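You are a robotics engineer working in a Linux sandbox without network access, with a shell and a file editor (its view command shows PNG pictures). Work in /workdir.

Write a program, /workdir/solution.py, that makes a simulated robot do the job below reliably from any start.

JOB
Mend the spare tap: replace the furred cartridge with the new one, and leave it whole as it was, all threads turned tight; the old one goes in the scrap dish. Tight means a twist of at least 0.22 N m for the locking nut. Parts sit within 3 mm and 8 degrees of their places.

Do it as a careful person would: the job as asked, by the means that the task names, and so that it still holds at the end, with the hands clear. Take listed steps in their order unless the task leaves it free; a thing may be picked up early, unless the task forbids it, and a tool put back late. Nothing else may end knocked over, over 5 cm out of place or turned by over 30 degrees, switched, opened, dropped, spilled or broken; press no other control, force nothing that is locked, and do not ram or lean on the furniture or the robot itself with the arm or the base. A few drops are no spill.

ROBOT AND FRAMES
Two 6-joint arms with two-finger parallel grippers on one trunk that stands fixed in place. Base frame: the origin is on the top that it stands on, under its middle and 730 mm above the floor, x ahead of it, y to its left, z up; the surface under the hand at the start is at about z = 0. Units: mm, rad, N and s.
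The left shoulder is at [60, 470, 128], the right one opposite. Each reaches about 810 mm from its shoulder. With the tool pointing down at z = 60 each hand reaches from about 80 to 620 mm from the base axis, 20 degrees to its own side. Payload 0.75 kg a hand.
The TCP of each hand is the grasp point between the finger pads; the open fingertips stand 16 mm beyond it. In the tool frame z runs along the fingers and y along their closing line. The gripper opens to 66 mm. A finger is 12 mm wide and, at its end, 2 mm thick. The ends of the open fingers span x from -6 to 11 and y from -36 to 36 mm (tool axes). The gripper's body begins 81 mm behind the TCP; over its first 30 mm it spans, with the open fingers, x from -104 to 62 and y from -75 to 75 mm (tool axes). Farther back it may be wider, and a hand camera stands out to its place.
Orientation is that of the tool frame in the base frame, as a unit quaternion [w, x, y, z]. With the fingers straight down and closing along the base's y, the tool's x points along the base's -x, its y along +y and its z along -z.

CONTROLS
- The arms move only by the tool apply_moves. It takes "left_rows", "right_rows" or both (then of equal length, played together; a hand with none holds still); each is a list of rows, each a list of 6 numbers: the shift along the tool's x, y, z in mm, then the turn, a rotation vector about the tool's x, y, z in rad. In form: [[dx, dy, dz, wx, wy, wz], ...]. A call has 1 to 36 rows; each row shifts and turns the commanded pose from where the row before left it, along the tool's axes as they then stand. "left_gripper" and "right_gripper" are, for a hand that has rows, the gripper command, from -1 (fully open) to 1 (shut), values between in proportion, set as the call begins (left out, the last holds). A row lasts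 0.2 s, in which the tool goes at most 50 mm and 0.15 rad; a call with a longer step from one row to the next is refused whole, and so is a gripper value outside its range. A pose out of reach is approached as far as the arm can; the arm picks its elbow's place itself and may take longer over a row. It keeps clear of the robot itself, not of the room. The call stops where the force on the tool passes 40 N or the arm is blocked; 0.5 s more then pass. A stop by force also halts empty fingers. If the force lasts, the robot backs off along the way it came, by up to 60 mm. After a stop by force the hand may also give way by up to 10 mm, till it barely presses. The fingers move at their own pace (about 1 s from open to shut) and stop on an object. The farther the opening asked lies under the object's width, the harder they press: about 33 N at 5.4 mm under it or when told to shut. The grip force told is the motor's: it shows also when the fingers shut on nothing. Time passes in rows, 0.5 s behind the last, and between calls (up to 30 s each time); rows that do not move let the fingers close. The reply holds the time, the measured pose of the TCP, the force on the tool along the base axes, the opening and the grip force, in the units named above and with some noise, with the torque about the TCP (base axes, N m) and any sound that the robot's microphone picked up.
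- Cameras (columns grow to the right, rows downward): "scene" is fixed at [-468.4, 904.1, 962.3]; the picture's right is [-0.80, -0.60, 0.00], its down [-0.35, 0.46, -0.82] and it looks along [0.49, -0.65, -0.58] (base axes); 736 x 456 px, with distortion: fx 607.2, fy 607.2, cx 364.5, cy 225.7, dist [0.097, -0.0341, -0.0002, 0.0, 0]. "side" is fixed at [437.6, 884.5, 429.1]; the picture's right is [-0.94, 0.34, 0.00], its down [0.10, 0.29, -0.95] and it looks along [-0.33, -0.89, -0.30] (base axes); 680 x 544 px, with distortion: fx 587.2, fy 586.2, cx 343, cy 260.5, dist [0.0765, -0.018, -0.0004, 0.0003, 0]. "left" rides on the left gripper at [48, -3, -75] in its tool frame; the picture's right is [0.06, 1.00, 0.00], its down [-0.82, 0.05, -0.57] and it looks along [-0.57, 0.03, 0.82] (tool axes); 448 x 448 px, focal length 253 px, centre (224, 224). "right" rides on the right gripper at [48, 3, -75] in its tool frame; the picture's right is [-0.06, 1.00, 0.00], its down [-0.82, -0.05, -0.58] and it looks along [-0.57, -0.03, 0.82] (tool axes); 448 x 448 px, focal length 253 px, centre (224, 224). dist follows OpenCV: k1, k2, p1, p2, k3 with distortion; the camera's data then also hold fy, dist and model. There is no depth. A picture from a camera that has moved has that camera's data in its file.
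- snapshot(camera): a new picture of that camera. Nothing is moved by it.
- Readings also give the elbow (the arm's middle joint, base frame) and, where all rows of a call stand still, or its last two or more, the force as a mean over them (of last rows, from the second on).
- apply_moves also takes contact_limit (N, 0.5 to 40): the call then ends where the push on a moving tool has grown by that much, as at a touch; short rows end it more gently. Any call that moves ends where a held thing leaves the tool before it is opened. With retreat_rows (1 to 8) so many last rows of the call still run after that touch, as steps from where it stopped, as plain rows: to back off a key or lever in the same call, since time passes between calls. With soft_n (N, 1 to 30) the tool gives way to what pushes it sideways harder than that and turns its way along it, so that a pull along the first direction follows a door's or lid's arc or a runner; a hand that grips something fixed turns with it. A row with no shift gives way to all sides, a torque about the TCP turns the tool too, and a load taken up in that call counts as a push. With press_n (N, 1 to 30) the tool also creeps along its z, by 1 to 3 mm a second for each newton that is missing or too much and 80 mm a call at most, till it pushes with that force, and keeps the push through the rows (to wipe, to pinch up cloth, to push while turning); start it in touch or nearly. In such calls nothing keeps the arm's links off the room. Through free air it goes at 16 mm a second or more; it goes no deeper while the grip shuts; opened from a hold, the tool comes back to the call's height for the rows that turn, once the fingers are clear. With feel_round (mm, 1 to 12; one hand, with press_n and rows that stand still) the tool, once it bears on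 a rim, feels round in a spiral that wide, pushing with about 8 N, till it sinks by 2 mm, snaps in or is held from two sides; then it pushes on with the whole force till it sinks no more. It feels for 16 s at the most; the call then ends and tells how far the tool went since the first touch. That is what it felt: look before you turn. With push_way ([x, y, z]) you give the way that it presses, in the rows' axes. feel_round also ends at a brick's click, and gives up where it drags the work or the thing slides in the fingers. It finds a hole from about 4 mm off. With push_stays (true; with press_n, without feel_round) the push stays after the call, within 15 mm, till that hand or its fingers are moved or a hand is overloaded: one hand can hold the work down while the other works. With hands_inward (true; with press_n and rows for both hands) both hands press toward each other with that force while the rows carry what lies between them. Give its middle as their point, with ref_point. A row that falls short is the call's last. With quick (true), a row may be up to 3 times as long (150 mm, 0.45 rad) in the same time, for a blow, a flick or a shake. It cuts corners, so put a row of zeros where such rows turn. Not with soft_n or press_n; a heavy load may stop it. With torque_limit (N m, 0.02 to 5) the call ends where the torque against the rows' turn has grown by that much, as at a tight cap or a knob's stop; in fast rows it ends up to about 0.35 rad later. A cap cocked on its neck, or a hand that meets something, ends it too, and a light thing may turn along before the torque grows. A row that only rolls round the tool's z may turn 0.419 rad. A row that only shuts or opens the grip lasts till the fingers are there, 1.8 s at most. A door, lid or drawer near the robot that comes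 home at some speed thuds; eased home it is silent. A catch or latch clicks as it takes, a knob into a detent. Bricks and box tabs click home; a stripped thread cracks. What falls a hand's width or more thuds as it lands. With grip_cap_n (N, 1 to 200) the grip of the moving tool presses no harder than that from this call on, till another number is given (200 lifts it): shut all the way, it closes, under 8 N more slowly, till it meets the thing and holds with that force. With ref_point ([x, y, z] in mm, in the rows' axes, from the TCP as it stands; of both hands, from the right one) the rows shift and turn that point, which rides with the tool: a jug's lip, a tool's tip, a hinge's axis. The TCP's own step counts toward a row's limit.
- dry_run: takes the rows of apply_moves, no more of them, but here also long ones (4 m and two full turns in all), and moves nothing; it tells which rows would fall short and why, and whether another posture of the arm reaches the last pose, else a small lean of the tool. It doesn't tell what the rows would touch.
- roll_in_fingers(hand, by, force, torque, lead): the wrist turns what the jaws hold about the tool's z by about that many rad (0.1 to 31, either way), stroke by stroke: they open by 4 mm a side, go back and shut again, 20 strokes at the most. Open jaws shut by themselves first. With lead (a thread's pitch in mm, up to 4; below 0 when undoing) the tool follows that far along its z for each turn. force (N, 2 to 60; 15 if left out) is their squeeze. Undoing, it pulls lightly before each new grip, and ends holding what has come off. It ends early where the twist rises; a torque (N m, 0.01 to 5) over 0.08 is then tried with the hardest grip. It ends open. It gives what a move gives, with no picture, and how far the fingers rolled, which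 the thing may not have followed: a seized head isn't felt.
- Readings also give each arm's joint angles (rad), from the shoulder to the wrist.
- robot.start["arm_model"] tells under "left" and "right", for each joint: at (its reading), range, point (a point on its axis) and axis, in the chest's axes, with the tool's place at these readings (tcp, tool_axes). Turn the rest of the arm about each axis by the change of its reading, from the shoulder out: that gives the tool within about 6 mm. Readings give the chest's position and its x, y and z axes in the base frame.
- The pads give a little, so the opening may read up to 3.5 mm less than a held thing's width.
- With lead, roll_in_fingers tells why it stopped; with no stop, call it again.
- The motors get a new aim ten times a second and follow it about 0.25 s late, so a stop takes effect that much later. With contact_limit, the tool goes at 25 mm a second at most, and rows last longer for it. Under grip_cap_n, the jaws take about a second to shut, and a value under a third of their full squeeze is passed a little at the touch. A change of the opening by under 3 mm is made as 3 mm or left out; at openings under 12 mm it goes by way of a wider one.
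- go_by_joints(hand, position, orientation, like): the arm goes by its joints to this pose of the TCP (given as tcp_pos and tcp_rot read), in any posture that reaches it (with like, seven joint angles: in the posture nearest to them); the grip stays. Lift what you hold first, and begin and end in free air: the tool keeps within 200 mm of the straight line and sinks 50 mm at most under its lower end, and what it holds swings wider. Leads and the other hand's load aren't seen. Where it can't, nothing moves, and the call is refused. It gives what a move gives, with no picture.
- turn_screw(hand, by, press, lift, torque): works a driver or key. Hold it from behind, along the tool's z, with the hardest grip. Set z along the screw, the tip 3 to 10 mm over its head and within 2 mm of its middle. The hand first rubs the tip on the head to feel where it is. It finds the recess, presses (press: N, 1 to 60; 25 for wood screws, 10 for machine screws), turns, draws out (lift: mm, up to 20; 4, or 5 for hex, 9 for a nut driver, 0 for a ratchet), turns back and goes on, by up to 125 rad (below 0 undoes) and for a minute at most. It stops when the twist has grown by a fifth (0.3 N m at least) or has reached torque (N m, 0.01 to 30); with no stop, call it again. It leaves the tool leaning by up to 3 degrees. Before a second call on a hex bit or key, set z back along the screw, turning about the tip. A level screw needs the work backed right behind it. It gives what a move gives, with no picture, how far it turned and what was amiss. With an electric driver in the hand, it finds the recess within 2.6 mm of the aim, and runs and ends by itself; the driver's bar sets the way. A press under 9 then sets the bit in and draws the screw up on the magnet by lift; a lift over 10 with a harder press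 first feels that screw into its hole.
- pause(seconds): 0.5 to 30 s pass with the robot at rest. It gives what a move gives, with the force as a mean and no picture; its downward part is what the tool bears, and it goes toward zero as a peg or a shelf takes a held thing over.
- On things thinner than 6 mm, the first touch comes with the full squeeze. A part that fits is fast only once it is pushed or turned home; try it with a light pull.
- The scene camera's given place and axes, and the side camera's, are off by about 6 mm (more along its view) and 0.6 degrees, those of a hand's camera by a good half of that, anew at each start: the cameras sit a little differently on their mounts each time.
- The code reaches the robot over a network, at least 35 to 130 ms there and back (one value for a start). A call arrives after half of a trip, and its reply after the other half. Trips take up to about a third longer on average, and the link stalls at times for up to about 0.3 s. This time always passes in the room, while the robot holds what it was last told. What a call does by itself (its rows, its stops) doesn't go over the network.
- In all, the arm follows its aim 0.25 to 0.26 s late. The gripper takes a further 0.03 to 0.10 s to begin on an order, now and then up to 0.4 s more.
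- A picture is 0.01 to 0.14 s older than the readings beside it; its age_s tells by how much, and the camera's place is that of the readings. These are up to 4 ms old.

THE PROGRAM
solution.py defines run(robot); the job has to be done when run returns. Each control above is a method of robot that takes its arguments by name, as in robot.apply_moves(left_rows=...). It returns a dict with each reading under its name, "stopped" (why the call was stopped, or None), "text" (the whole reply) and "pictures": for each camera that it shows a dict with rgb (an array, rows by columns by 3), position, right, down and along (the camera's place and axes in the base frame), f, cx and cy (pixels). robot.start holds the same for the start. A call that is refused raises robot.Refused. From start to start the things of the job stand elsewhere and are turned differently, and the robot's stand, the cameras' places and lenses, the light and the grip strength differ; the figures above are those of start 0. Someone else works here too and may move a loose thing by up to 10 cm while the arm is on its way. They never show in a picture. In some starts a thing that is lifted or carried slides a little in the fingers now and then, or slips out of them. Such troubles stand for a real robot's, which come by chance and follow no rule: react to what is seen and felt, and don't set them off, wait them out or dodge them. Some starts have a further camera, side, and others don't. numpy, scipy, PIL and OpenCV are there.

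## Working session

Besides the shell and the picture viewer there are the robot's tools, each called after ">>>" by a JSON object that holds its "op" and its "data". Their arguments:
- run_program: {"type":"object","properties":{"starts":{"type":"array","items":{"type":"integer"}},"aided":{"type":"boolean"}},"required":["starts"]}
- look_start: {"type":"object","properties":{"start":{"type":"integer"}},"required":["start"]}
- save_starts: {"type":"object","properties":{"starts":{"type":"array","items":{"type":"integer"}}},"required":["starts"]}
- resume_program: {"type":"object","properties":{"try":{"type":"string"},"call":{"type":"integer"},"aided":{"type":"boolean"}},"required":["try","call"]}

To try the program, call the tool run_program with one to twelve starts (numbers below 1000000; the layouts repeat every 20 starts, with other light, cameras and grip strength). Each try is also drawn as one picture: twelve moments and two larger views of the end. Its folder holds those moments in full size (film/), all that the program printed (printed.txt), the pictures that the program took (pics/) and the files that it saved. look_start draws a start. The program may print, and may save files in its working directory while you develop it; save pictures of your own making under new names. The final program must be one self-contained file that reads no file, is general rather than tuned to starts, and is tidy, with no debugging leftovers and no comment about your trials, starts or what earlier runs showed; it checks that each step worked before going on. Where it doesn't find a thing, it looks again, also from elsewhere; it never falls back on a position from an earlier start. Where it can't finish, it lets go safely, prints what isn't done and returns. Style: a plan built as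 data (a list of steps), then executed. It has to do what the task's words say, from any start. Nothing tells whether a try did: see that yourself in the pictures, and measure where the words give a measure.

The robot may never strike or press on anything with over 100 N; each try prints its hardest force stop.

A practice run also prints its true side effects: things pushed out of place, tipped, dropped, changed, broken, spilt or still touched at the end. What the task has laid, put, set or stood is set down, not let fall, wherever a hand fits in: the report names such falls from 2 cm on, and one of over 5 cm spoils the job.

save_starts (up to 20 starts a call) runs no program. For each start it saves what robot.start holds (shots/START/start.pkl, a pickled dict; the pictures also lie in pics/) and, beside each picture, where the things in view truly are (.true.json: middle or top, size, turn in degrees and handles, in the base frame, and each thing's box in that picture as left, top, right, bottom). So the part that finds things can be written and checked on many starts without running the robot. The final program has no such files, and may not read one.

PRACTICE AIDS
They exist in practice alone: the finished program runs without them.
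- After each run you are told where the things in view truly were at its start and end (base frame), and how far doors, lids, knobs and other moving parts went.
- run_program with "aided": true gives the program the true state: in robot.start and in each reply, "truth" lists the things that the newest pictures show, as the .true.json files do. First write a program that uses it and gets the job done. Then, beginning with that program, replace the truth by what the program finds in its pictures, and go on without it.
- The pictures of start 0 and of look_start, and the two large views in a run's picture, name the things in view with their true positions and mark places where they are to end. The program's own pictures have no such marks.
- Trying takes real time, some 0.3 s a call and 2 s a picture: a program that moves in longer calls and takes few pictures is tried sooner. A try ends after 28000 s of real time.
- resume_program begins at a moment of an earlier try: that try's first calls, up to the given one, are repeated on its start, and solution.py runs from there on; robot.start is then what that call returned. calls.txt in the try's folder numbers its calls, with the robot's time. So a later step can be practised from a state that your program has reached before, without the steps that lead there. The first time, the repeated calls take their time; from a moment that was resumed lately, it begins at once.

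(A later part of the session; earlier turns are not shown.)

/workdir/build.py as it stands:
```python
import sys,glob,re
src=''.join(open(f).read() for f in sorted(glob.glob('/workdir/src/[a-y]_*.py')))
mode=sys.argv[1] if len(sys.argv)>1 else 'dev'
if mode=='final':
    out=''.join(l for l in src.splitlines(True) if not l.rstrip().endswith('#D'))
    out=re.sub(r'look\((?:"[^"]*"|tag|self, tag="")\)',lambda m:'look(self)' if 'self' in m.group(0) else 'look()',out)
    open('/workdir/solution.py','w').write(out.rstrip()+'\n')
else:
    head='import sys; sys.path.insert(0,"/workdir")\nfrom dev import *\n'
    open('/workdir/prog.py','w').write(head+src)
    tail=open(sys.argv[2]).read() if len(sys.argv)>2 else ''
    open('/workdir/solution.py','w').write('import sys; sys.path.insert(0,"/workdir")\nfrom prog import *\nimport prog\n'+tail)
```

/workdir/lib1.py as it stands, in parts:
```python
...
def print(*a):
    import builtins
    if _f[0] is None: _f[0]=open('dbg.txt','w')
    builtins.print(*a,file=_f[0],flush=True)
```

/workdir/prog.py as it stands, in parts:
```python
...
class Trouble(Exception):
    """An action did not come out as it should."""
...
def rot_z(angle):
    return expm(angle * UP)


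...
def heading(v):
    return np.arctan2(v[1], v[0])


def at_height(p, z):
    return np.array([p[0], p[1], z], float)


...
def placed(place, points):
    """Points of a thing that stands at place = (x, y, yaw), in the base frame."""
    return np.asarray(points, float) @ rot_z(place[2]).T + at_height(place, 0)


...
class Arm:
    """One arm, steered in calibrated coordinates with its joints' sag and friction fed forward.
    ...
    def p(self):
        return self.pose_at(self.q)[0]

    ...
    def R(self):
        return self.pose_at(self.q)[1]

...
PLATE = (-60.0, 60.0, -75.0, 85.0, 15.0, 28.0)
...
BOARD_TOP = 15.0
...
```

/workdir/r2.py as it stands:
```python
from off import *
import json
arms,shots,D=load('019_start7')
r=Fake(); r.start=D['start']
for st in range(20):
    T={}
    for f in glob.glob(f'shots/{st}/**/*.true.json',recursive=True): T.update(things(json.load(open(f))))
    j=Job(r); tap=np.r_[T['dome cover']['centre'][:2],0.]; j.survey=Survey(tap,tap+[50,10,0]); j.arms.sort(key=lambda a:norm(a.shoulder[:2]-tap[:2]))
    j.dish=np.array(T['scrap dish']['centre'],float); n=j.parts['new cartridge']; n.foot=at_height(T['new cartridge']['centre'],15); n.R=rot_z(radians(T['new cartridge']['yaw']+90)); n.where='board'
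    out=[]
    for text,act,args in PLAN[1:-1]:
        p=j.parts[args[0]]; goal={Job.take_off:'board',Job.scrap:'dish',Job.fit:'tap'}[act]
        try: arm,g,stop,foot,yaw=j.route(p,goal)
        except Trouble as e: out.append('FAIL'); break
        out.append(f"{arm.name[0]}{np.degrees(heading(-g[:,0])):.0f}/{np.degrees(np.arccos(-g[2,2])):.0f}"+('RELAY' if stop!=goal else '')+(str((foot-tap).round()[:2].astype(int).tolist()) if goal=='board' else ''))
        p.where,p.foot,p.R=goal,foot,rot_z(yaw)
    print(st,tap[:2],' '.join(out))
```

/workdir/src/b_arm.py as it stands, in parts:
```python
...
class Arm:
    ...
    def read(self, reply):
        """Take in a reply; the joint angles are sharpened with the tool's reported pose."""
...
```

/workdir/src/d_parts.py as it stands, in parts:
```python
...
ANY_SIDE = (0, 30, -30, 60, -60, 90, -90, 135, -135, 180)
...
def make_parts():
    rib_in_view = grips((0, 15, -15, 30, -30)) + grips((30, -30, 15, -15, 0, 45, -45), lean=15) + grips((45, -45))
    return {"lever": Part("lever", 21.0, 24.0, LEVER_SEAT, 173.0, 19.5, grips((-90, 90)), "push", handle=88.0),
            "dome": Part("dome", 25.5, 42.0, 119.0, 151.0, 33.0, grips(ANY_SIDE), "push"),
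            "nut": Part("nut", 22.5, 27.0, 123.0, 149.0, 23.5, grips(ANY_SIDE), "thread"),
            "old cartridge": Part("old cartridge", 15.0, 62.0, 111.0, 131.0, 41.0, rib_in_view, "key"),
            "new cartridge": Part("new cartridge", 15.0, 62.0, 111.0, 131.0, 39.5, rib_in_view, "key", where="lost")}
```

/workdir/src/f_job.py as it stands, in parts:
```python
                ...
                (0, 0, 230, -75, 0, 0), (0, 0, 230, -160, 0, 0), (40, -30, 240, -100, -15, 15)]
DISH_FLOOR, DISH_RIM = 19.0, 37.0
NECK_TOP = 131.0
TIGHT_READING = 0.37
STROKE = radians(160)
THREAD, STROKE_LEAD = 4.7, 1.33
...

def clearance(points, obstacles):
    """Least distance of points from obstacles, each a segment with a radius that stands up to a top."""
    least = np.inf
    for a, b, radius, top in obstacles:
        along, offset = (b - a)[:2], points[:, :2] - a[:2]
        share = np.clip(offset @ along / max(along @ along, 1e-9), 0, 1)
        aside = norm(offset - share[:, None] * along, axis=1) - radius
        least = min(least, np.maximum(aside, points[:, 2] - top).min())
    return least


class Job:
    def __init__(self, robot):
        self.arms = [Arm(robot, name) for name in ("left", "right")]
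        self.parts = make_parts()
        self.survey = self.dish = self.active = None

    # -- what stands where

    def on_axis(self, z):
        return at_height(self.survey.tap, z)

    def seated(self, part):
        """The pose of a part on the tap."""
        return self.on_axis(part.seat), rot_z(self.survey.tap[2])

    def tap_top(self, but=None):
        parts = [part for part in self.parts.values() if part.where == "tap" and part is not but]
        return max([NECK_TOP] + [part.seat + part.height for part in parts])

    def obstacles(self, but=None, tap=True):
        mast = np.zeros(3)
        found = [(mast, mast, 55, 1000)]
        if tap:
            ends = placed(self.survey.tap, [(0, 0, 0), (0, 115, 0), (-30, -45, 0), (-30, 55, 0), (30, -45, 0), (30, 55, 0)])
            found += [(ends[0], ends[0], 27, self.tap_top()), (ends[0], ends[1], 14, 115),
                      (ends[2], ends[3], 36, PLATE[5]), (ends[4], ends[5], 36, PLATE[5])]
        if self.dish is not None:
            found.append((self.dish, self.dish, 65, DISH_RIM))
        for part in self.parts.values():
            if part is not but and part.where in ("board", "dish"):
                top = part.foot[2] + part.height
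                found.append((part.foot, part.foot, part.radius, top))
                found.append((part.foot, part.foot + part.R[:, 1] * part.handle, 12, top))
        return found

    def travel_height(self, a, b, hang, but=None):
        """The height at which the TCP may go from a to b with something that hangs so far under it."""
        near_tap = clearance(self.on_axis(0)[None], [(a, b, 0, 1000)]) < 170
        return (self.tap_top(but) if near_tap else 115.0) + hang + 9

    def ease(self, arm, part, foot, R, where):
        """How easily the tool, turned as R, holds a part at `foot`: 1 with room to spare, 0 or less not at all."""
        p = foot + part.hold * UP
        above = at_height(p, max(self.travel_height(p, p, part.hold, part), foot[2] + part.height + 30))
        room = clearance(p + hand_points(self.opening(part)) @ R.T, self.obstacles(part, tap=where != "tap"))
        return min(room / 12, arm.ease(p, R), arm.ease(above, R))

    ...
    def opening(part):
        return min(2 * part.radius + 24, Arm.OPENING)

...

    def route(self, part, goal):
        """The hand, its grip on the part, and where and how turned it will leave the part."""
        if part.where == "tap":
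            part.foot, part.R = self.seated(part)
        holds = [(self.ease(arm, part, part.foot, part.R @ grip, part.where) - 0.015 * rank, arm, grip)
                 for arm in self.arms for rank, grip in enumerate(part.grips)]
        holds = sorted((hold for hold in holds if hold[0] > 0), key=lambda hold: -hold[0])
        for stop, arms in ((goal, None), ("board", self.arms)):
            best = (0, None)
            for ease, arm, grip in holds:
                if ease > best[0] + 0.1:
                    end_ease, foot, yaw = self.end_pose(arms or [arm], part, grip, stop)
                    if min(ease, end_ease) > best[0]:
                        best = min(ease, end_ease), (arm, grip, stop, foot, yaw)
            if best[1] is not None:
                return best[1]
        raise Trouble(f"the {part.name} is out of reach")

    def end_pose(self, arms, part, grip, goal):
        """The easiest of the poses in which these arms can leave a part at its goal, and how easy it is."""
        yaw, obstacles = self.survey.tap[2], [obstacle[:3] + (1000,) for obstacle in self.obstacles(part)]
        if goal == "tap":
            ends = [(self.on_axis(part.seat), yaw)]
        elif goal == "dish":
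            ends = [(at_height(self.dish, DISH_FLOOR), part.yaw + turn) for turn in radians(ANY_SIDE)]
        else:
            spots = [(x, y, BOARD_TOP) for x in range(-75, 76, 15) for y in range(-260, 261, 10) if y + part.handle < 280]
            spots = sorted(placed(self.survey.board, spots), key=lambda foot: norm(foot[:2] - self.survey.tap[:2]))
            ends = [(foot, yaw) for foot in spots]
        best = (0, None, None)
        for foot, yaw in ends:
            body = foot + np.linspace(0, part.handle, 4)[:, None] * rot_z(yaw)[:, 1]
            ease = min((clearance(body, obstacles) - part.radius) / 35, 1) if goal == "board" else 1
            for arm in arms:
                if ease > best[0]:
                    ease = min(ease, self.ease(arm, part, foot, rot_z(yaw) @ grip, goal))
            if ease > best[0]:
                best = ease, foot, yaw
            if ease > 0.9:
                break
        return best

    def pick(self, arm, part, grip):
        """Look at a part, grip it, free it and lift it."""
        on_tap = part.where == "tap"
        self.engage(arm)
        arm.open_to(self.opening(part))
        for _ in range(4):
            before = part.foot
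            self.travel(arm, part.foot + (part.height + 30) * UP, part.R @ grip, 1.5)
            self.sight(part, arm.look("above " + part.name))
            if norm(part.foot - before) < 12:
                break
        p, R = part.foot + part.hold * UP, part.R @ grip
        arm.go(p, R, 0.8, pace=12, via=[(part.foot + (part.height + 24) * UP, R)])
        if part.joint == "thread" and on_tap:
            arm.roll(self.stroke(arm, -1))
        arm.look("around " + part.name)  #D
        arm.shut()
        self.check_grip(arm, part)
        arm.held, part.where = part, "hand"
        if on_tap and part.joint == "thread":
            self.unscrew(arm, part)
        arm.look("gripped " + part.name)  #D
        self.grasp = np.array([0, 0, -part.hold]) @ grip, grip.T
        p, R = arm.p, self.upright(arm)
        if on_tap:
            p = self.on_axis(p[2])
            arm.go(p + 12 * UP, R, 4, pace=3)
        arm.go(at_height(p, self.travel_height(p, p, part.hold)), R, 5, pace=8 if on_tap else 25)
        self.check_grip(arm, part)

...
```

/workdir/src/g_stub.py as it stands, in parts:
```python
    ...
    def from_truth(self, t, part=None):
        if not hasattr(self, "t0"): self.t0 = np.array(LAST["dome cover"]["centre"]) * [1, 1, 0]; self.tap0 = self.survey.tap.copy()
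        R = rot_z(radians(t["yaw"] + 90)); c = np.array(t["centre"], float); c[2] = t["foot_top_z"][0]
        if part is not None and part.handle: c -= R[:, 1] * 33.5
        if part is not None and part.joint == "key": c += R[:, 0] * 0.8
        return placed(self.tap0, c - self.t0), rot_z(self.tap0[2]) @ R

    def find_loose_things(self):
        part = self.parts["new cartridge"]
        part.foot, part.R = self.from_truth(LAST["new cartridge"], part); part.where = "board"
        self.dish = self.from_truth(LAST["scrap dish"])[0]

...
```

View /workdir/runs/019_start10/film.png

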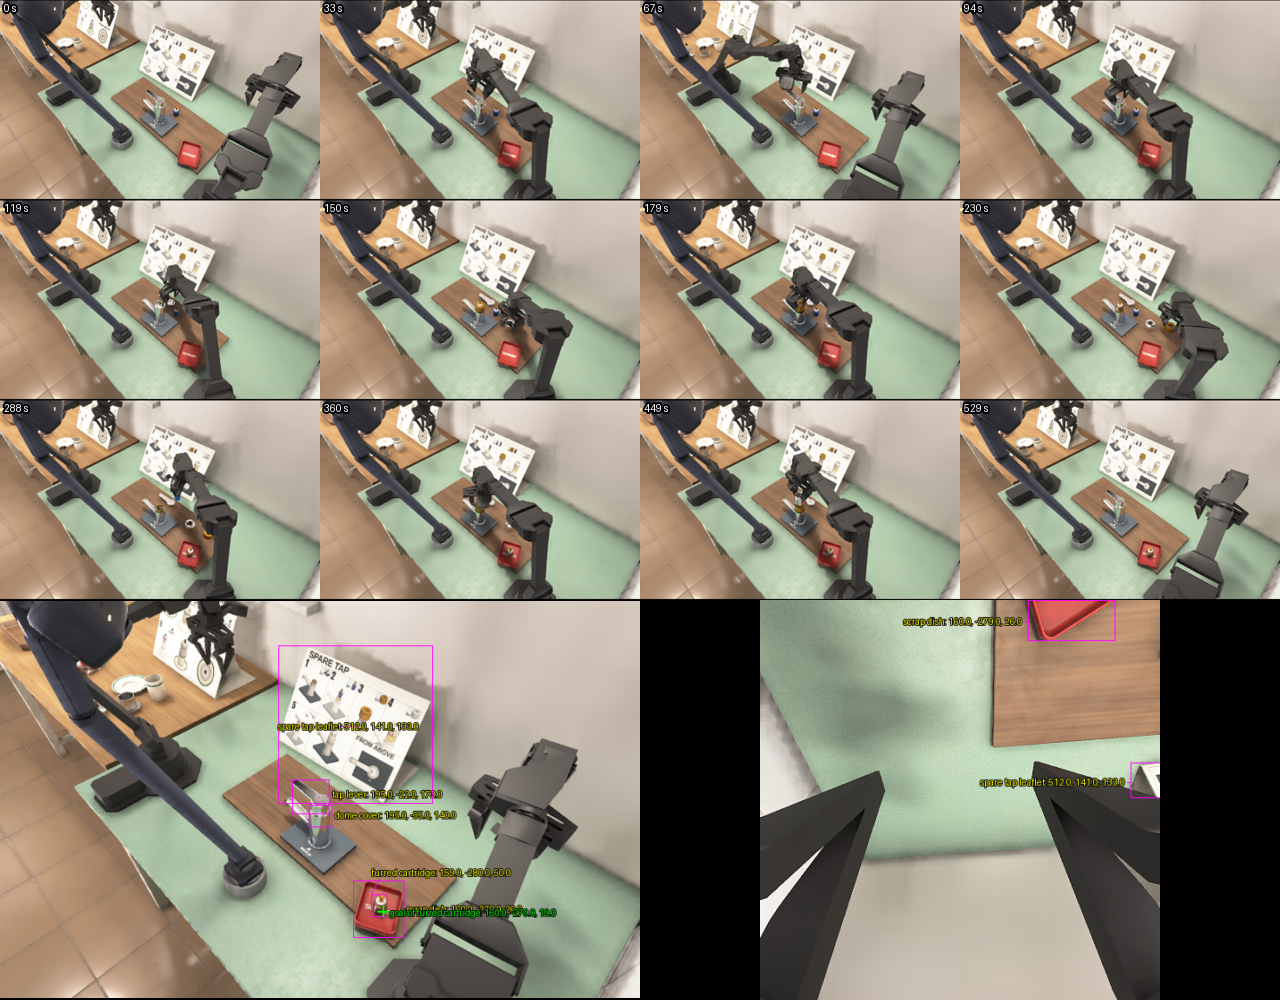

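```bash
cd /workdir && python3 - <<'EOF'
s=open('src/d_parts.py').read()
s=s.replace("131.0, 39.5,","131.0, 41.0,")
open('src/d_parts.py','w').write(s)
s=open('src/f_job.py').read()
def rep(a,b):
    global s
    assert a in s,a
    s=s.replace(a,b)
def between(a,b,new):
    global s
    i=s.index(a); j=s.index(b,i); s=s[:i]+new+s[j:]
rep("DISH_FLOOR, DISH_RIM = 19.0, 37.0\n","DISH = (-45.0, 45.0, -55.0, 55.0, 19.0, 37.0)\n")
between('def clearance(','class Job','''def clearance(points, obstacles, above=True):
    """Least distance of points from obstacles, each a place, a box and a margin round it."""
    least = np.inf
    for place, (x0, x1, y0, y1, _, top), margin in obstacles:
        x, y, z = ((points - at_height(place, 0)) @ rot_z(place[2])).T
        aside = np.hypot(x - np.clip(x, x0, x1), y - np.clip(y, y0, y1)) - margin
        least = min(least, (np.maximum(aside, z - top) if above else aside).min())
    return least


''')
between('    def obstacles(self','    def ease(self','''    def obstacles(self, but=None, tap=True):
        found = [((0, 0, 0), (0, 0, 0, 0, 0, 1000), MAST_RADIUS)]
        if tap:
            boxes = ((0, 0, 0, 0, 0, self.tap_top()), 27), ((0, 0, 0, 115, 0, 115), 14), (PLATE, 0)
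            found += [(self.survey.tap, box, margin) for box, margin in boxes]
        if self.dish is not None:
            found.append((self.dish, DISH, 0))
        for part in self.parts.values():
            if part is not but and part.where in ("board", "dish"):
                place, top = at_height(part.foot, part.yaw), part.foot[2] + part.height
                found += [(place, (0, 0, 0, 0, 0, top), part.radius), (place, (0, 0, 0, part.handle, 0, top), 12)]
        return found

    def travel_height(self, a, b, hang, but=None):
        """The height at which the TCP may go from a to b with something that hangs so far under it."""
        near_tap = norm(np.linspace(a[:2], b[:2], 30) - self.survey.tap[:2], axis=1).min() < 170
        return (self.tap_top(but) if near_tap else 115.0) + hang + 9

''')
rep("NECK_TOP = 131.0\n","NECK_TOP = 131.0\nMAST_RADIUS = 45.0\n")
rep("min(2 * part.radius + 24, Arm.OPENING)","min(2 * part.radius + 19, Arm.OPENING)")
between('    def route(self','    def pick(self','''    def route(self, part, goal):
        """The hand, its grip on the part, and where, at which place and how turned it will leave the part."""
        if part.where == "tap":
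            part.foot, part.R = self.seated(part)

        def first_ease(hold):
            return self.ease(hold[0], part, part.foot, part.R @ hold[1], part.where)

        holds = [(arm, grip) for grip in part.grips for arm in self.arms]
        best, route = 0, None
        for rank, hold in enumerate(holds):
            ease = first_ease(hold) - 0.005 * rank
            if ease > best + 0.05:
                last_ease, foot, yaw = self.end_pose([hold], part, goal)
                if min(ease, last_ease) > best:
                    best, route = min(ease, last_ease), (*hold, goal, foot, yaw)
        if best < 0.2 and goal != "board":
            first = max(holds + [(arm, rot_z(pi) @ grip) for arm, grip in holds], key=first_ease)
            second = max(holds, key=lambda hold: self.end_pose([hold], part, goal)[0])
            ease, foot, yaw = self.end_pose([first, second], part, "board")
            if min(ease, first_ease(first), self.end_pose([second], part, goal)[0]) > best + 0.1:
                route = (*first, "board", foot, yaw)
        if route is None:
            raise Trouble(f"the {part.name} is out of reach")
        dbg("ease", best)  #D
        return route

    def end_pose(self, holds, part, goal):
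        """The easiest pose in which each of these holds can leave a part at its goal, with its ease."""
        yaw, obstacles = self.survey.tap[2], self.obstacles(part)
        if goal == "tap":
            ends = [(self.on_axis(part.seat), yaw)]
        elif goal == "dish":
            ends = [(at_height(self.dish, DISH[4]), part.yaw + turn) for turn in radians(ANY_SIDE)]
        else:
            spots = [(x, y, BOARD_TOP) for x in range(-90, 76, 15) for y in range(-260, 261, 10) if y + part.handle < 280]
            spots = sorted(placed(self.survey.board, spots), key=lambda foot: norm(foot[:2] - self.survey.tap[:2]))
            ends = [(foot, yaw) for foot in spots]
        best = (0, None, None)
        for foot, yaw in ends:
            body = foot + np.linspace(0, part.handle, 4)[:, None] * rot_z(yaw)[:, 1]
            ease = min((clearance(body, obstacles, above=False) - part.radius) / 35, 1) if goal == "board" else 1
            for arm, grip in holds:
                if ease > best[0] + 0.05:
                    ease = min(ease, self.ease(arm, part, foot, rot_z(yaw) @ grip, goal))
            if ease > best[0] + 0.05:
                best = ease, foot, yaw
            if ease > 0.9:
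                break
        return best

''')
open('src/f_job.py','w').write(s)
s=open('src/g_stub.py').read()
s=s.replace('self.dish = self.from_truth(LAST["scrap dish"])[0]','self.dish = self.true_dish()')
s=s.replace("    def find_loose_things","    def true_dish(self):\n        p, R = self.from_truth(LAST['scrap dish']); return at_height(p, heading(R[:, 0]) + (pi / 2 if LAST['scrap dish']['size'][1] > LAST['scrap dish']['size'][0] else 0))\n\n    def find_loose_things")
open('src/g_stub.py','w').write(s)
s=open('r2.py').read()
s=s.replace("j.dish=np.array(T['scrap dish']['centre'],float);","j.dish=at_height(T['scrap dish']['centre'],radians(T['scrap dish']['yaw']));")
s=s.replace("    print(st,","    print(st,T['scrap dish']['size'],")
s=s.replace("        p.where,p.foot","        out[-1]+='(%.1f)'%E[-1]\n        p.where,p.foot").replace("import json","import json\nE=[]\nprog.dbg=lambda *a: E.append(a[1]) if a[0]=='ease' else None")
open('r2.py','w').write(s)
EOF
python3 build.py dev t_full.py; time python3 r2.py
```

```text
0 [90.0, 110.0, 22.0] [145.  45.] l-90/0[125, 0](1.0) l30/0[80, 160](1.0) l-0/0[5, 220](1.0) r-0/0(0.6) r30/15(0.9) l-0/0(1.0) l30/0(1.0) l-90/0(1.0)
1 [90.0, 110.0, 22.0] [245.  45.] l-90/0[125, 20](1.0) l30/0[80, 170](1.0) l-0/0[5, 220](1.0) r30/15(0.4) r30/15(0.9) l-0/0(1.0) l-0/0(1.0) l-90/0(1.0)
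2 [90.0, 110.0, 22.0] [145.  45.] l-90/0[125, 0](1.0) l30/0[80, 160](1.0) l-0/0[5, 220](1.0) r-0/0(0.6) r45/0(0.7) l-0/0(1.0) l30/0(1.0) l-90/0(1.0)
3 [90.0, 110.0, 22.0] [245.  45.] l-90/0[125, 20](1.0) l30/0[80, 170](1.0) l-0/0[5, 220](1.0) r30/15(0.4) r30/15(0.9) l-0/0(1.0) l-0/0(1.0) l-90/0(1.0)
4 [90.0, 110.0, 22.0] [145.  45.] l-90/0[125, 0](1.0) l30/0[80, 160](1.0) l-0/0[5, 220](1.0) r-0/0(0.6) r30/15(0.9) l-0/0(1.0) l30/0(1.0) l-90/0(1.0)
5 [90.0, 110.0, 22.0] [195.  45.] l-90/0[125, 0](1.0) l30/0[80, 160](1.0) l-0/0[5, 220](1.0) r30/15(0.4) r30/15(0.9) l-0/0(1.0) l30/0(1.0) l-90/0(1.0)
6 [90.0, 110.0, 22.0] [145.  45.] l-90/0[125, 0](1.0) l30/0[80, 160](1.0) l-0/0[5, 220](1.0) r-0/0(0.6) r30/15(0.9) l-0/0(1.0) l30/0(1.0) l-90/0(1.0)
7 [90.0, 110.0, 22.0] [195.  45.] l-90/0[125, 0](1.0) l30/0[80, 160](1.0) l-0/0[5, 220](1.0) r30/15(0.4) l-30/15(0.9) l-0/0(1.0) l30/0(1.0) l-90/0(1.0)
8 [90.0, 110.0, 22.0] [145.  45.] l-90/0[125, 0](1.0) l30/0[80, 160](1.0) l-0/0[5, 220](1.0) r-0/0(0.6) r-0/15(0.9) l-0/0(1.0) l30/0(1.0) l-90/0(1.0)
9 [90.0, 110.0, 22.0] [195.  45.] l-90/0[125, 0](1.0) l30/0[80, 160](1.0) l-0/0[5, 220](1.0) r30/15(0.4) r30/15(0.9) l-0/0(1.0) l30/0(1.0) l-90/0(1.0)
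10 [90.0, 110.0, 22.0] [195. -55.] r-90/0[110, -180](0.9) r60/0[95, -250](0.7) r-0/0[35, -130](0.8) r-0/0(0.6) r-45/15(0.9) r-0/0(1.0) r30/0(1.0) r-90/0(1.0)
11 [90.0, 110.0, 22.0] [145.  45.] l-90/0[125, 0](1.0) l30/0[80, 160](1.0) l-0/0[5, 220](1.0) r-0/0(0.6) l-30/0(0.8) l-0/0(1.0) l30/0(1.0) l-90/0(1.0)
12 [90.0, 110.0, 22.0] [195.  45.] l-90/0[125, 0](1.0) l30/0[80, 160](1.0) l-0/0[5, 220](1.0) r30/15(0.4) l30/15(0.9) l-0/0(1.0) l30/0(1.0) l-90/0(1.0)
13 [90.0, 110.0, 22.0] [145.  45.] l-90/0[125, 0](1.0) l30/0[80, 160](1.0) l-0/0[5, 220](1.0) r-0/0(0.6) r30/15(0.9) l-0/0(1.0) l30/0(1.0) l-90/0(1.0)
14 [90.0, 110.0, 22.0] [145.  45.] l-90/0[125, 0](1.0) l30/0[80, 160](1.0) l-0/0[5, 220](1.0) r-0/0(0.6) r30/15(0.9) l-0/0(1.0) l30/0(1.0) l-90/0(1.0)
15 [90.0, 110.0, 22.0] [245.  45.] l-90/0[125, 20](1.0) l30/0[80, 170](1.0) l-0/0[5, 220](1.0) r30/15(0.4) r30/15(0.9) l-0/0(1.0) l-0/0(1.0) l-90/0(1.0)
16 [90.0, 110.0, 22.0] [145.  45.] l-90/0[125, 0](1.0) l30/0[80, 160](1.0) l-0/0[5, 220](1.0) r-0/0(0.6) r30/15(0.9) l-0/0(1.0) l30/0(1.0) l-90/0(1.0)
17 [90.0, 110.0, 22.0] [145.  45.] l-90/0[125, 0](1.0) l30/0[80, 160](1.0) l-0/0[5, 220](1.0) r-0/0(0.6) r30/15(0.9) l-0/0(1.0) l30/0(1.0) l-90/0(1.0)
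18 [90.0, 110.0, 22.0] [145.  45.] l-90/0[125, 0](1.0) l30/0[80, 160](1.0) l-0/0[5, 220](1.0) r-0/0(0.6) r30/15(0.9) l-0/0(1.0) l30/0(1.0) l-90/0(1.0)
19 [90.0, 110.0, 22.0] [195. -55.] r-90/0[125, 0](1.0) r-0/0[125, -80](1.0) r30/0[110, -160](1.0) r-0/0(0.6) r30/15(0.9) r30/0(1.0) r-0/0(1.0) r-90/0(1.0)
real	2m18.105s
user	2m14.757s
sys	0m0.119s
```

>>> {"op": "run_program", "data": {"starts": [21,22,25,27,29,31,33,39], "aided": true}}

```text
start 21: the program ran to its end; ended at 518 s after 281 calls; force stops 0; side effects: none; picture: runs/020_start21/film.png
truly, at the start (base frame, mm): new cartridge middle [318.0, -114.0, 46.0], turned 57.0 degrees; dome cover middle [245.0, 45.0, 140.0], turned -90.0 degrees; tap lever middle [245.0, 79.0, 173.0], turned -90.0 degrees; scrap dish top [189.0, -161.0, 19.0], turned -99.0 degrees; tap body middle [245.0, 71.0, 73.0], turned -90.0 degrees; scrap dish middle [189.0, -161.0, 26.0], turned -99.0 degrees; tap board middle [295.0, 55.0, 8.0], turned -90.0 degrees; spare tap leaflet middle [550.0, 276.0, 133.0], turned -85.0 degrees
truly, at the end (base frame, mm): new cartridge middle [244.0, 44.0, 142.0], turned -90.0 degrees; dome cover middle [245.0, 45.0, 140.0], turned -90.0 degrees; tap lever middle [245.0, 78.0, 173.0], turned -90.0 degrees; furred cartridge middle [189.0, -161.0, 50.0], turned -91.0 degrees; scrap dish top [189.0, -161.0, 19.0], turned -99.0 degrees; scrap dish middle [189.0, -161.0, 26.0], turned -99.0 degrees; spare tap leaflet middle [550.0, 276.0, 133.0], turned -85.0 degrees; tap body middle [245.0, 71.0, 73.0], turned -90.0 degrees

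start 22: the program ran to its end; ended at 533 s after 276 calls; force stops 0; side effects: tap cover is still touched; picture: runs/020_start22/film.png
truly, at the start (base frame, mm): new cartridge middle [121.0, -97.0, 46.0], turned 93.0 degrees; dome cover middle [145.0, 45.0, 140.0], turned -90.0 degrees; tap lever middle [145.0, 79.0, 173.0], turned -90.0 degrees; scrap dish top [145.0, -175.0, 19.0], turned -90.0 degrees; tap body middle [145.0, 71.0, 73.0], turned -90.0 degrees; tap board middle [195.0, 55.0, 8.0], turned -90.0 degrees; scrap dish middle [145.0, -175.0, 26.0], turned -90.0 degrees; spare tap leaflet middle [439.0, 322.0, 133.0], turned -89.0 degrees
truly, at the end (base frame, mm): new cartridge middle [144.0, 45.0, 142.0], turned -90.0 degrees; locking nut middle [145.0, 45.0, 137.0], turned 132.0 degrees; dome cover middle [145.0, 46.0, 141.0], turned -88.0 degrees; tap lever middle [270.0, 79.0, 27.0], turned -90.0 degrees; furred cartridge middle [145.0, -173.0, 50.0], turned -90.0 degrees; scrap dish top [145.0, -175.0, 19.0], turned -90.0 degrees; tap body middle [145.0, 71.0, 73.0], turned -90.0 degrees; tap board middle [195.0, 55.0, 8.0], turned -90.0 degrees; scrap dish middle [145.0, -175.0, 26.0], turned -90.0 degrees; spare tap leaflet middle [439.0, 322.0, 133.0], turned -89.0 degrees
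FAILED press the dome on Trouble('the dome does not go home')

start 25: the program ran to its end; ended at 567 s after 303 calls; force stops 0; side effects: none; picture: runs/020_start25/film.png
truly, at the start (base frame, mm): new cartridge middle [236.0, -99.0, 46.0], turned 166.0 degrees; dome cover middle [195.0, 45.0, 140.0], turned -90.0 degrees; tap lever middle [195.0, 79.0, 173.0], turned -90.0 degrees; scrap dish top [195.0, -175.0, 19.0], turned -90.0 degrees; tap body middle [195.0, 71.0, 73.0], turned -90.0 degrees; scrap dish middle [195.0, -175.0, 26.0], turned -90.0 degrees; tap board middle [245.0, 55.0, 8.0], turned -90.0 degrees; spare tap leaflet middle [519.0, 245.0, 133.0], turned -91.0 degrees
truly, at the end (base frame, mm): new cartridge middle [194.0, 46.0, 142.0], turned -91.0 degrees; dome cover middle [195.0, 45.0, 140.0], turned -90.0 degrees; tap lever middle [195.0, 79.0, 173.0], turned -90.0 degrees; furred cartridge middle [195.0, -173.0, 50.0], turned -90.0 degrees; scrap dish top [195.0, -175.0, 19.0], turned -90.0 degrees; scrap dish middle [195.0, -175.0, 26.0], turned -90.0 degrees; spare tap leaflet middle [519.0, 245.0, 133.0], turned -91.0 degrees; tap body middle [195.0, 71.0, 73.0], turned -90.0 degrees

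start 27: the program ran to its end; ended at 523 s after 274 calls; force stops 0; side effects: none; picture: runs/020_start27/film.png
truly, at the start (base frame, mm): new cartridge middle [140.0, -74.0, 46.0], turned 160.0 degrees; dome cover middle [195.0, 45.0, 140.0], turned -90.0 degrees; tap lever middle [195.0, 79.0, 173.0], turned -90.0 degrees; scrap dish top [195.0, -175.0, 19.0], turned -90.0 degrees; tap body middle [195.0, 71.0, 73.0], turned -90.0 degrees; scrap dish middle [195.0, -175.0, 26.0], turned -90.0 degrees; tap board middle [245.0, 55.0, 8.0], turned -90.0 degrees; spare tap leaflet middle [524.0, 318.0, 133.0], turned -88.0 degrees
truly, at the end (base frame, mm): new cartridge middle [194.0, 45.0, 142.0], turned -89.0 degrees; dome cover middle [195.0, 45.0, 140.0], turned -95.0 degrees; tap lever middle [195.0, 79.0, 173.0], turned -90.0 degrees; furred cartridge middle [194.0, -174.0, 50.0], turned -90.0 degrees; scrap dish top [195.0, -175.0, 19.0], turned -90.0 degrees; spare tap leaflet middle [524.0, 318.0, 133.0], turned -88.0 degrees; scrap dish middle [195.0, -175.0, 26.0], turned -90.0 degrees; tap body middle [195.0, 71.0, 73.0], turned -90.0 degrees

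start 29: the program ran to its end; ended at 318 s after 158 calls; force stops 0; side effects: tap cartridge is still touched; picture: runs/020_start29/film.png
truly, at the start (base frame, mm): new cartridge middle [149.0, -172.0, 46.0], turned 40.0 degrees; dome cover middle [195.0, 45.0, 140.0], turned -90.0 degrees; tap lever middle [195.0, 79.0, 173.0], turned -90.0 degrees; scrap dish top [257.0, -115.0, 19.0], turned 177.0 degrees; tap body middle [195.0, 71.0, 73.0], turned -90.0 degrees; scrap dish middle [257.0, -115.0, 26.0], turned 177.0 degrees; tap board middle [245.0, 55.0, 8.0], turned -90.0 degrees; spare tap leaflet middle [509.0, 230.0, 133.0], turned -87.0 degrees
truly, at the end (base frame, mm): new cartridge middle [193.0, 44.0, 158.0], turned -90.0 degrees; locking nut middle [170.0, 265.0, 29.0], turned 17.0 degrees; dome cover middle [244.0, 215.0, 36.0], turned -90.0 degrees; tap lever middle [318.0, 77.0, 27.0], turned -92.0 degrees; furred cartridge middle [255.0, -114.0, 50.0], turned -90.0 degrees; scrap dish top [257.0, -115.0, 19.0], turned 177.0 degrees; tap body middle [195.0, 71.0, 73.0], turned -90.0 degrees; tap board middle [245.0, 55.0, 8.0], turned -90.0 degrees; scrap dish middle [257.0, -115.0, 26.0], turned 177.0 degrees; spare tap leaflet middle [509.0, 230.0, 133.0], turned -87.0 degrees
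FAILED fit the new cartridge Trouble('the new cartridge does not go home')

start 31: the program ran to its end; ended at 462 s after 249 calls; force stops 0; side effects: tap cover is still touched; picture: runs/020_start31/film.png
truly, at the start (base frame, mm): new cartridge middle [237.0, -22.0, 46.0], turned -95.0 degrees; dome cover middle [145.0, 45.0, 140.0], turned -90.0 degrees; tap lever middle [145.0, 79.0, 173.0], turned -90.0 degrees; scrap dish top [138.0, -146.0, 19.0], turned -84.0 degrees; tap body middle [145.0, 71.0, 73.0], turned -90.0 degrees; spare tap leaflet middle [437.0, 267.0, 133.0], turned -89.0 degrees; tap board middle [195.0, 55.0, 8.0], turned -90.0 degrees; scrap dish middle [138.0, -146.0, 26.0], turned -84.0 degrees
truly, at the end (base frame, mm): new cartridge middle [144.0, 45.0, 142.0], turned -90.0 degrees; locking nut middle [145.0, 45.0, 137.0], turned 92.0 degrees; dome cover middle [145.0, 45.0, 141.0], turned -90.0 degrees; tap lever middle [269.0, 78.0, 27.0], turned -91.0 degrees; furred cartridge middle [138.0, -146.0, 50.0], turned -90.0 degrees; scrap dish top [138.0, -146.0, 19.0], turned -84.0 degrees; tap body middle [145.0, 71.0, 73.0], turned -90.0 degrees; tap board middle [195.0, 55.0, 8.0], turned -90.0 degrees; scrap dish middle [138.0, -146.0, 26.0], turned -84.0 degrees; spare tap leaflet middle [437.0, 267.0, 133.0], turned -89.0 degrees
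FAILED press the dome on Trouble('the dome does not go home')

start 33: the program ran to its end; ended at 75 s after 35 calls; force stops 0; side effects: none; picture: runs/020_start33/film.png
truly, at the start (base frame, mm): new cartridge middle [180.0, -90.0, 46.0], turned -110.0 degrees; dome cover middle [145.0, 45.0, 140.0], turned -90.0 degrees; tap lever middle [145.0, 79.0, 173.0], turned -90.0 degrees; scrap dish top [145.0, -175.0, 19.0], turned -90.0 degrees; tap body middle [145.0, 71.0, 73.0], turned -90.0 degrees; spare tap leaflet middle [461.0, 219.0, 133.0], turned -95.0 degrees; tap board middle [195.0, 55.0, 8.0], turned -90.0 degrees; scrap dish middle [145.0, -175.0, 26.0], turned -90.0 degrees
truly, at the end (base frame, mm): new cartridge middle [180.0, -90.0, 46.0], turned -110.0 degrees; dome cover middle [145.0, 45.0, 140.0], turned -90.0 degrees; tap lever middle [145.0, 79.0, 173.0], turned -90.0 degrees; scrap dish top [145.0, -175.0, 19.0], turned -90.0 degrees; tap body middle [145.0, 71.0, 73.0], turned -90.0 degrees; tap board middle [195.0, 55.0, 8.0], turned -90.0 degrees; scrap dish middle [145.0, -175.0, 26.0], turned -90.0 degrees; spare tap leaflet middle [461.0, 219.0, 133.0], turned -95.0 degrees
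FAILED find the tap and calibrate the arms Trouble("the tap's edges are not clear in the pictures")

start 39: the program ran to its end; ended at 543 s after 283 calls; force stops 0; side effects: none; picture: runs/020_start39/film.png
truly, at the start (base frame, mm): new cartridge middle [158.0, -158.0, 46.0], turned 0.0 degrees; dome cover middle [195.0, -55.0, 140.0], turned -90.0 degrees; tap lever middle [195.0, -21.0, 173.0], turned -90.0 degrees; scrap dish top [195.0, -275.0, 19.0], turned -90.0 degrees; scrap dish middle [195.0, -275.0, 26.0], turned -90.0 degrees; spare tap leaflet middle [510.0, 174.0, 133.0], turned -94.0 degrees; tap body middle [195.0, -29.0, 73.0], turned -90.0 degrees
truly, at the end (base frame, mm): new cartridge middle [194.0, -55.0, 142.0], turned -90.0 degrees; dome cover middle [195.0, -55.0, 140.0], turned -90.0 degrees; tap lever middle [195.0, -22.0, 173.0], turned -90.0 degrees; furred cartridge middle [195.0, -276.0, 50.0], turned -90.0 degrees; scrap dish top [195.0, -275.0, 19.0], turned -90.0 degrees; scrap dish middle [195.0, -275.0, 26.0], turned -90.0 degrees; spare tap leaflet middle [510.0, 174.0, 133.0], turned -94.0 degrees; tap body middle [195.0, -29.0, 73.0], turned -90.0 degrees
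```

```bash
cd /workdir && for s in 22 31; do echo "## $s"; sed -n '/===== press the dome/,$p' runs/020_start$s/dbg.txt | cut -c1-150; done; echo "## 29";  sed -n '/===== fit the new/,$p' runs/020_start29/dbg.txt | cut -c1-150; echo "## 33"; grep -E "survey|rect" runs/020_start33/dbg.txt | cut -c1-200; grep -h HELD runs/020*/dbg.txt | awk '{$1="";$2="";$3="";print}' | sort | cut -c1-70 | paste - - 
```

```text
## 22
===== press the dome on 240 388
ease 0.99
ROUTE dome board -> tap left [30.  0.] [139.   42.5 119. ] -0.6898023710840411
l t 486.5 n 4 to [221.  201.6  87. ] e [-0.2  0.8 -0.2] [ 0.  -0.1  0.1] F [-0.5 -1.1 -2.4] gap 64.2
SIGHT 48 above dome [0. 0. 0.] 0.0 tilt 0
l t 491.9 n 3 to [221.  201.6  48. ] e [ 0.  -0.   0.9] [-0.1 -0.1  0.2] F [ 0.3 -0.1 -2.3] gap 64.2
shut 50.2 p [221.4 201.2  47.2] F [0.5 0.5 0.1]
l t 496.6 n 1 to [221.4 201.2 157. ] e [ 0.5 -1.6 -1.4] [0.2 0.  0. ] F [-2.   2.1 -3.3] gap 50.2
l t 502.0 n 2 to [139.   42.5 215. ] e [-1.4 -1.1  2.3] [-0.2  0.4 -0.2] F [ 0.1  1.8 -3.9] gap 50.2
HELD 51 held dome [-0.7  0.5 -0.3] -0.2 tilt 1 50.2
l t 505.0 n 2 to [139.   42.5 210. ] e [-0.3 -0.4 -0.2] [ 0.   0.1 -0.2] F [-1.6  8.2 -7.5] gap 50.2
l t 513.2 n 5 to [139.   42.5 188. ] e [-0.1 -0.3  0.2] [-0.1  0.  -0.1] F [-1.2  5.4 -4.1] gap 50.2
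lower 144.6 [0.  0.7 0.3] [  0.5 -10.1   4.6]
lower 138.2 [0.2 0.4 1.3] [-0.4 -0.9 -1.9]
lower 131.8 [-0.1  0.7  1.1] [-1.6  9.3 -7.1]
lower 125.4 [-0.4  0.6  1.4] [-0.1 -0.1 -1. ]
lower 119.0 [-0.2  0.3  1.8] [-2.1  8.3 -5.7]
bear -4 at [138.8  42.9 152.4] F [ 0.2 -6.9  9.5] gap 50.2
bear -8 at [138.6  42.9 152. ] F [ 1.4 -5.8 13.3] gap 50.2
bear -12 at [138.7  42.9 151.6] F [ 0.7 -1.1 14.8] gap 50.2
bear -16 at [138.7  43.1 150.4] F [ 0.3 -1.4 15.3] gap 50.2
bear -20 at [138.6  43.2 149.3] F [  1.3 -11.6  20.4] gap 50.2
bear 0 at [138.5  43.  149.2] F [ 0.3 -0.7 -4.1] gap 50.2
short -2.682763064144467
Trouble('the dome does not go home') [('run', 12), ('fit', 769), ('bring', 785), ('put', 894), ('seat', 928)]
## 31
===== press the dome on 221 348
ease 0.957924797330325
ROUTE dome board -> tap left [-0.  0.] [136.8  42.3 119. ] -0.43802030064275954
l t 425.9 n 2 to [202.  201.8  87. ] e [ 1.3 -0.4  0.3] [ 0.2 -0.3  0. ] F [-1.4  1.5 -3.6] gap 64.0
SIGHT 49 above dome [0. 0. 0.] 0.0 tilt 0
l t 428.3 n 1 to [202.  201.8  48. ] e [0.1 0.4 0. ] [0.1 0.3 0. ] F [-0.9  3.3 -3.1] gap 64.0
shut 49.5 p [201.7 201.5  48.2] F [-1.3  4.6 -0.1]
l t 432.8 n 1 to [201.7 201.4 157. ] e [ 0.1 -0.7 -1.4] [ 0.2  0.  -0.1] F [ 0.1  1.6 -2.2] gap 49.5
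l t 437.8 n 2 to [136.8  42.3 215. ] e [-0.5  0.   2.8] [-0.2  0.1  0.1] F [-0.1  0.2 -2.7] gap 49.5
HELD 52 held dome [-1.5 -0.1  0.2] 0.1 tilt 0 49.5
l t 440.6 n 2 to [136.8  42.3 210. ] e [-0.6  0.1  0.8] [-0.1  0.1  0.1] F [ 0.9 -5.8  1.9] gap 49.5
l t 442.8 n 1 to [136.8  42.3 188. ] e [-0.4 -0.3 -0.1] [0.  0.  0.1] F [-1.6  5.1 -4.4] gap 49.5
lower 144.6 [-0.4  0.5  1.3] [-1.   3.2 -2.3]
lower 138.2 [-0.2 -0.2  1.9] [ 0.8 -4.   2.9]
lower 131.8 [-0.3 -0.2  0.2] [-0.1  1.9 -4.3]
lower 125.4 [-0.4 -0.1  2.2] [-0.7  5.1 -2.8]
lower 119.0 [-0.5 -0.2  2. ] [-0.8 -1.1  1. ]
bear -4 at [136.3  42.5 153.3] F [-1.9  8.5  2.7] gap 49.5
bear -8 at [136.   42.6 153.1] F [-1.2  5.2  7.4] gap 49.5
bear -12 at [136.   42.6 153. ] F [-1.2  5.  12. ] gap 49.5
bear -16 at [135.8  42.8 152.8] F [ 1.  -6.  19.3] gap 49.5
bear -20 at [135.7  42.7 152.5] F [ 1.  -5.7 22.7] gap 49.8
bear 0 at [135.6  42.6 152.5] F [-1.3  3.7 -2.6] gap 49.5
short 0.4586478894366337
Trouble('the dome does not go home') [('run', 12), ('fit', 769), ('bring', 785), ('put', 894), ('seat', 928)]
## 29
===== fit the new cartridge 131 198
ease 0.945
ROUTE new cartridge board -> tap right [30. 15.] [207.4  48.1 111. ] 0.3813334158198487
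r t 280.1 n 2 to [ 162.3 -168.6  107. ] e [ 0.1  0.1 -1.6] [-0.3  0.3 -0.2] F [4.  7.2 3.7] gap 48.5
SIGHT 36 above new cartridge [0. 0. 0.] 0.0 tilt 0
r t 288.7 n 5 to [ 162.3 -168.6   56. ] e [0.2 1.5 1.5] [0.2 0.  0.3] F [ 1.4  3.  -1.5] gap 48.5
shut 28.4 p [ 162.  -170.5   54.7] F [-2.9 -2.6  0.7]
r t 293.0 n 1 to [ 162.  -170.5  165. ] e [1.5 2.7 1.6] [ 0.2  0.1 -0.2] F [-2.5 -6.5 -7.3] gap 28.4
r t 301.3 n 2 to [207.4  48.1 181. ] e [-0.2 -0.8 -1.6] [-0.4  0.   0.1] F [-1.3 -5.8 -5. ] gap 28.4
HELD 39 held new cartridge [-1.3  0.5 -1.1] 0.1 tilt 0 28.4
r t 304.6 n 2 to [207.4  48.1 176. ] e [ 0.  -0.5 -0.9] [-0.2 -0.1  0. ] F [0.9 4.1 0.5] gap 28.4
r t 307.5 n 2 to [207.4  48.1 176. ] e [-0.1 -0.1 -0.6] [-0.1  0.1 -0. ] F [ 2.7 10.3  2.5] gap 28.4
lower 124.33333333333333 [-0.8  0.4  3.3] [ 1.7 10.8  6.3]
lower 117.66666666666667 [-1.   0.1  9.4] [-1.   9.5 10.8]
lower 111.0 [-1.5 -0.5 15.7] [ 0.   8.6 16.2]
bear -2.5 at [205.4  46.6 165.8] F [ -4.4 -19.4  -7.4] gap 28.4
bear 0 at [205.4  46.6 166.2] F [ -3.  -12.6  -7.6] gap 28.4
short 13.812410033557597
Trouble('the new cartridge does not go home') [('run', 12), ('fit', 769), ('bring', 785), ('put', 894), ('seat', 928)]
## 33
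rectangle (np.float32(1.130554), array([153.2,  49. ,   0. ]))
rectangle (np.float32(0.67990404), array([240. ,  18. ,  -0.1]))
survey 133 101 med 0.11 None dq [ 0.1 -0.  -0.   0.8  0.2 -0.2] [ 0.1 -0.  -0.1] [-0.  0.  0.] [-0.1 -0.   0. ] tap [138.5  47.2  -0.8] [260.5  53.   -1. ]
survey 165 142 med 0.15 [-0.   0.   0.   0.1] dq [ 0.  -0.  -0.   0.2  0.1  1. ] [ 0.8 -2.5 -1. ] [ 0.1  0.  -0. ] [-0.  -0.1  0.6] tap [144.5  44.7   0.6] [266.7  55.6   0.7]
survey 125 119 med 0.16 [-0.1 -0.1  0.  -0.1] dq [ 0.  -0.1  0.3  0.1  0.1  0.5] [ 2.2 -3.  -0.9] [ 0.1 -0.2  0. ] [-0.  -0.   1.1] tap [144.   46.5   0.2] [266.5  56.7   0.5]
survey 177 147 med 0.19 [ 0.  -0.1 -0.1 -0.1] dq [-0.   0.1  0.2  0.1 -0.2  0.1] [ 2.3 -3.2 -1.3] [ 0.  -0.1  0. ] [-0.   0.   1.9] tap [144.   45.2  -0.2] [266.3  54.6   0. ]
survey 170 140 med 0.12 [0.1 1.2 0.1 1.2] dq [-0.   0.1  0.2  0.1 -0.2 -0. ] [ 2.3 -3.1 -2. ] [ 0.  -0.1  0. ] [0.  0.  1.5] tap [144.   44.7  -0.3] [264.8  53.8  -0.3]
survey 100 88 med 0.27 [-0.2  0.1 -0.  -0. ] dq [-0.   0.1  0.2  0.1 -0.2  0. ] [ 2.2 -3.2 -2.1] [ 0.  -0.1  0. ] [-0.  -0.   1.4] tap [144.   44.7  -0.2] [266.3  53.9  -0.2]
survey 120 118 med 0.22 [ 0.3 -0.1  0.3 -0.1] dq [-0.   0.1  0.2  0.1 -0.2  0. ] [ 2.3 -3.2 -2.1] [ 0.  -0.1  0. ] [ 0.  -0.   1.4] tap [144.1  44.7  -0.2] [266.4  54.   -0.2]
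survey 141 121 med 0.17 [-1.   0.6 -1.   0.6] dq [-0.   0.2  0.1  0.1 -0.2  0.1] [ 2.2 -3.2 -2.3] [ 0.  -0.1  0. ] [ 0.  -0.   1.1] tap [144.1  44.5  -0.2] [266.5  53.9  -0.2]
survey 116 17 med 0.24 None dq [-0.3 -0.6 -0.7 -1.4 -4.4 -4.8] [-2.2 -0.9 -1.1] [-0.1 -0.1 -0.2] [ 2.3 -0.8  0.3] tap [144.1  44.5  -0.2] [266.5  53.9  -0.2]
survey 145 28 med 0.16 None dq [-0.2 -0.3 -0.2 -3.9 -2.8 -3.7] [ 0.9 -0.9  0.1] [-0.   0.1 -0.1] [ 2.4 -1.2  0.2] tap [144.1  44.5  -0.2] [266.5  53.9  -0.2]
survey 70 17 med 1.13 None dq [-0.9 -0.5 -0.3 -3.5 -2.7 -4.4] [ 2.9 -0.6  0.7] [-0.1  0.2 -0.2] [ 3.1 -1.9 -0.1] tap [144.1  44.5  -0.2] [266.5  53.9  -0.2]
survey 76 12 med 1.29 None dq [-1.4 -0.8 -0.3 -3.2 -2.2 -4.9] [ 2.5 -0.4  0.1] [-0.2  0.3 -0.2] [ 4.1  0.7 -0.1] tap [144.1  44.5  -0.2] [266.5  53.9  -0.2]
survey 106 16 med 0.09 None dq [-1.7 -0.9 -0.7 -2.8 -0.9 -4.5] [ 1.5  2.4 -1.9] [-0.1 -0.  -0.2] [ 4.6  2.9 -0. ] tap [144.1  44.5  -0.2] [266.5  53.9  -0.2]
survey 75 31 med 1.25 None dq [-1.9 -0.3 -0.6 -2.6 -1.1 -4.6] [ 0.3  2.8 -1.6] [-0.2 -0.1 -0.2] [ 5.5  3.5 -0.4] tap [144.1  44.5  -0.2] [266.5  53.9  -0.2]
survey 68 24 med 1.44 None dq [-1.5 -0.3 -0.5 -3.  -1.4 -4.1] [ 1.1  4.2 -1.9] [-0.3 -0.  -0.2] [ 5.5  3.2 -0.6] tap [144.1  44.5  -0.2] [266.5  53.9  -0.2]
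survey 124 18 med 0.15 None dq [-1.5  0.2 -0.  -2.4 -3.7 -3.5] [1.7 1.9 2.4] [-0.2  0.4 -0.2] [ 6.3 -2.7 -0.3] tap [144.1  44.5  -0.2] [266.5  53.9  -0.2]
   dome [ 0.5 0.2 -0.4] -0.1 tilt 0 49.5	   dome [ 0.5 0.3 -0.7] -0.1 tilt 1 50.5
   dome [ 0.6 -0.1 -0.8] -5.1 tilt 1 49.8	   dome [ 0.8 0.1 -1. ] -0.4 tilt 1 49.5
   dome [ 1.2 -0. 5.4] -0.7 tilt 2 49.5	   dome [-0.1 -0.7 -0.3] -0.1 tilt 1 49.6
   dome [-0.4 0.4 -0.2] 0.1 tilt 1 49.6	   dome [-0.7 0.5 -0.3] -0.2 tilt 1 50.2
   dome [-0.8 0.9 -1.2] -4.7 tilt 1 49.8	   dome [-1.1 0.2 -0.5] 0.1 tilt 0 49.6
   dome [-1.3 -0.6 4.3] -0.2 tilt 3 49.5	   dome [-1.5 -0.1 0.2] 0.1 tilt 0 49.5
   dome [1.3 0.2 1.5] -0.3 tilt 0 49.6	   lever [ 0.2 -0.1 -0. ] -0.1 tilt 0 41.0
   lever [ 0.2 0.2 -0.5] -0.0 tilt 0 39.9	   lever [ 0.3 -0.3 -0.7] -0.1 tilt 0 40.0
   lever [ 1. -0.1 0. ] -0.1 tilt 0 40.3	   lever [-0.1 0.6 0.8] 0.1 tilt 1 40.1
   lever [-0.5 -0.5 0.5] -0.0 tilt 0 41.0	   lever [-0.6 -0. -0.5] -0.2 tilt 0 40.0
   lever [-1.2 -0.1 1.3] 0.1 tilt 0 40.8	   lever [1. 0.2 0.4] -0.0 tilt 1 39.9
   lever [1.1 0.5 0.6] 0.3 tilt 0 40.0	   lever [1.8 0.5 0.1] -0.6 tilt 1 40.1
   new cartridge [ 0. -0.3 0.2] -0.7 tilt 1 28.7	   new cartridge [ 0.8 0.5 -1. ] 0.2 tilt 0 28.5
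   new cartridge [-0. -0.5 1.1] -0.1 tilt 1 28.5	   new cartridge [-0.7 0.3 -0.1] -0.1 tilt 1 28.2
   new cartridge [-1.3 0.5 -1.1] 0.1 tilt 0 28.4	   new cartridge [-1.4 0.6 2.9] -0.1 tilt 0 28.5
   new cartridge [0.5 0.9 0.3] -0.2 tilt 0 28.5	   nut [ 0.5 -0.5 -1.1] -9.1 tilt 0 44.2
   nut [-0.1 -0.1 -0.3] 107.3 tilt 0 44.2	   nut [-0.1 -0.2 0.1] 104.0 tilt 1 44.3
   nut [-0.4 0.3 -0.7] 114.2 tilt 1 43.9	   nut [-0.6 0.1 -0.6] 111.7 tilt 1 43.7
   nut [-0.9 0.2 -0.8] 103.7 tilt 1 44.3	   nut [-1. -1.1 0.5] 112.7 tilt 0 43.7
   nut [-1.8 -0.3 -0.5] 108.6 tilt 1 44.0	   nut [-2.1 -1.1 0.7] 115.1 tilt 1 43.9
   nut [1. 0.1 3.2] 112.4 tilt 1 43.7	   nut [1.1 0.5 0.8] 112.7 tilt 1 43.7
   nut [1.5 0.1 0.4] -9.2 tilt 1 44.2	   nut [2. 0.4 0.4] 108.1 tilt 1 44.3
   old cartridge [ 0.5 -0. -1. ] 0.0 tilt 0 28.7	   old cartridge [ 0.7 -2.2 -1.1] -0.0 tilt 1 28.5
   old cartridge [ 0.8 -0.5 0.9] -0.1 tilt 1 28.6	   old cartridge [ 1.3 -0.1 1.9] -0.6 tilt 1 28.7
   old cartridge [-1.5 0.5 -2.3] 0.9 tilt 0 28.5	   old cartridge [0.5 0.3 3.2] 0.3 tilt 0 28.7
   old cartridge [2. 0.3 0.9] -0.2 tilt 0 28.5	
```

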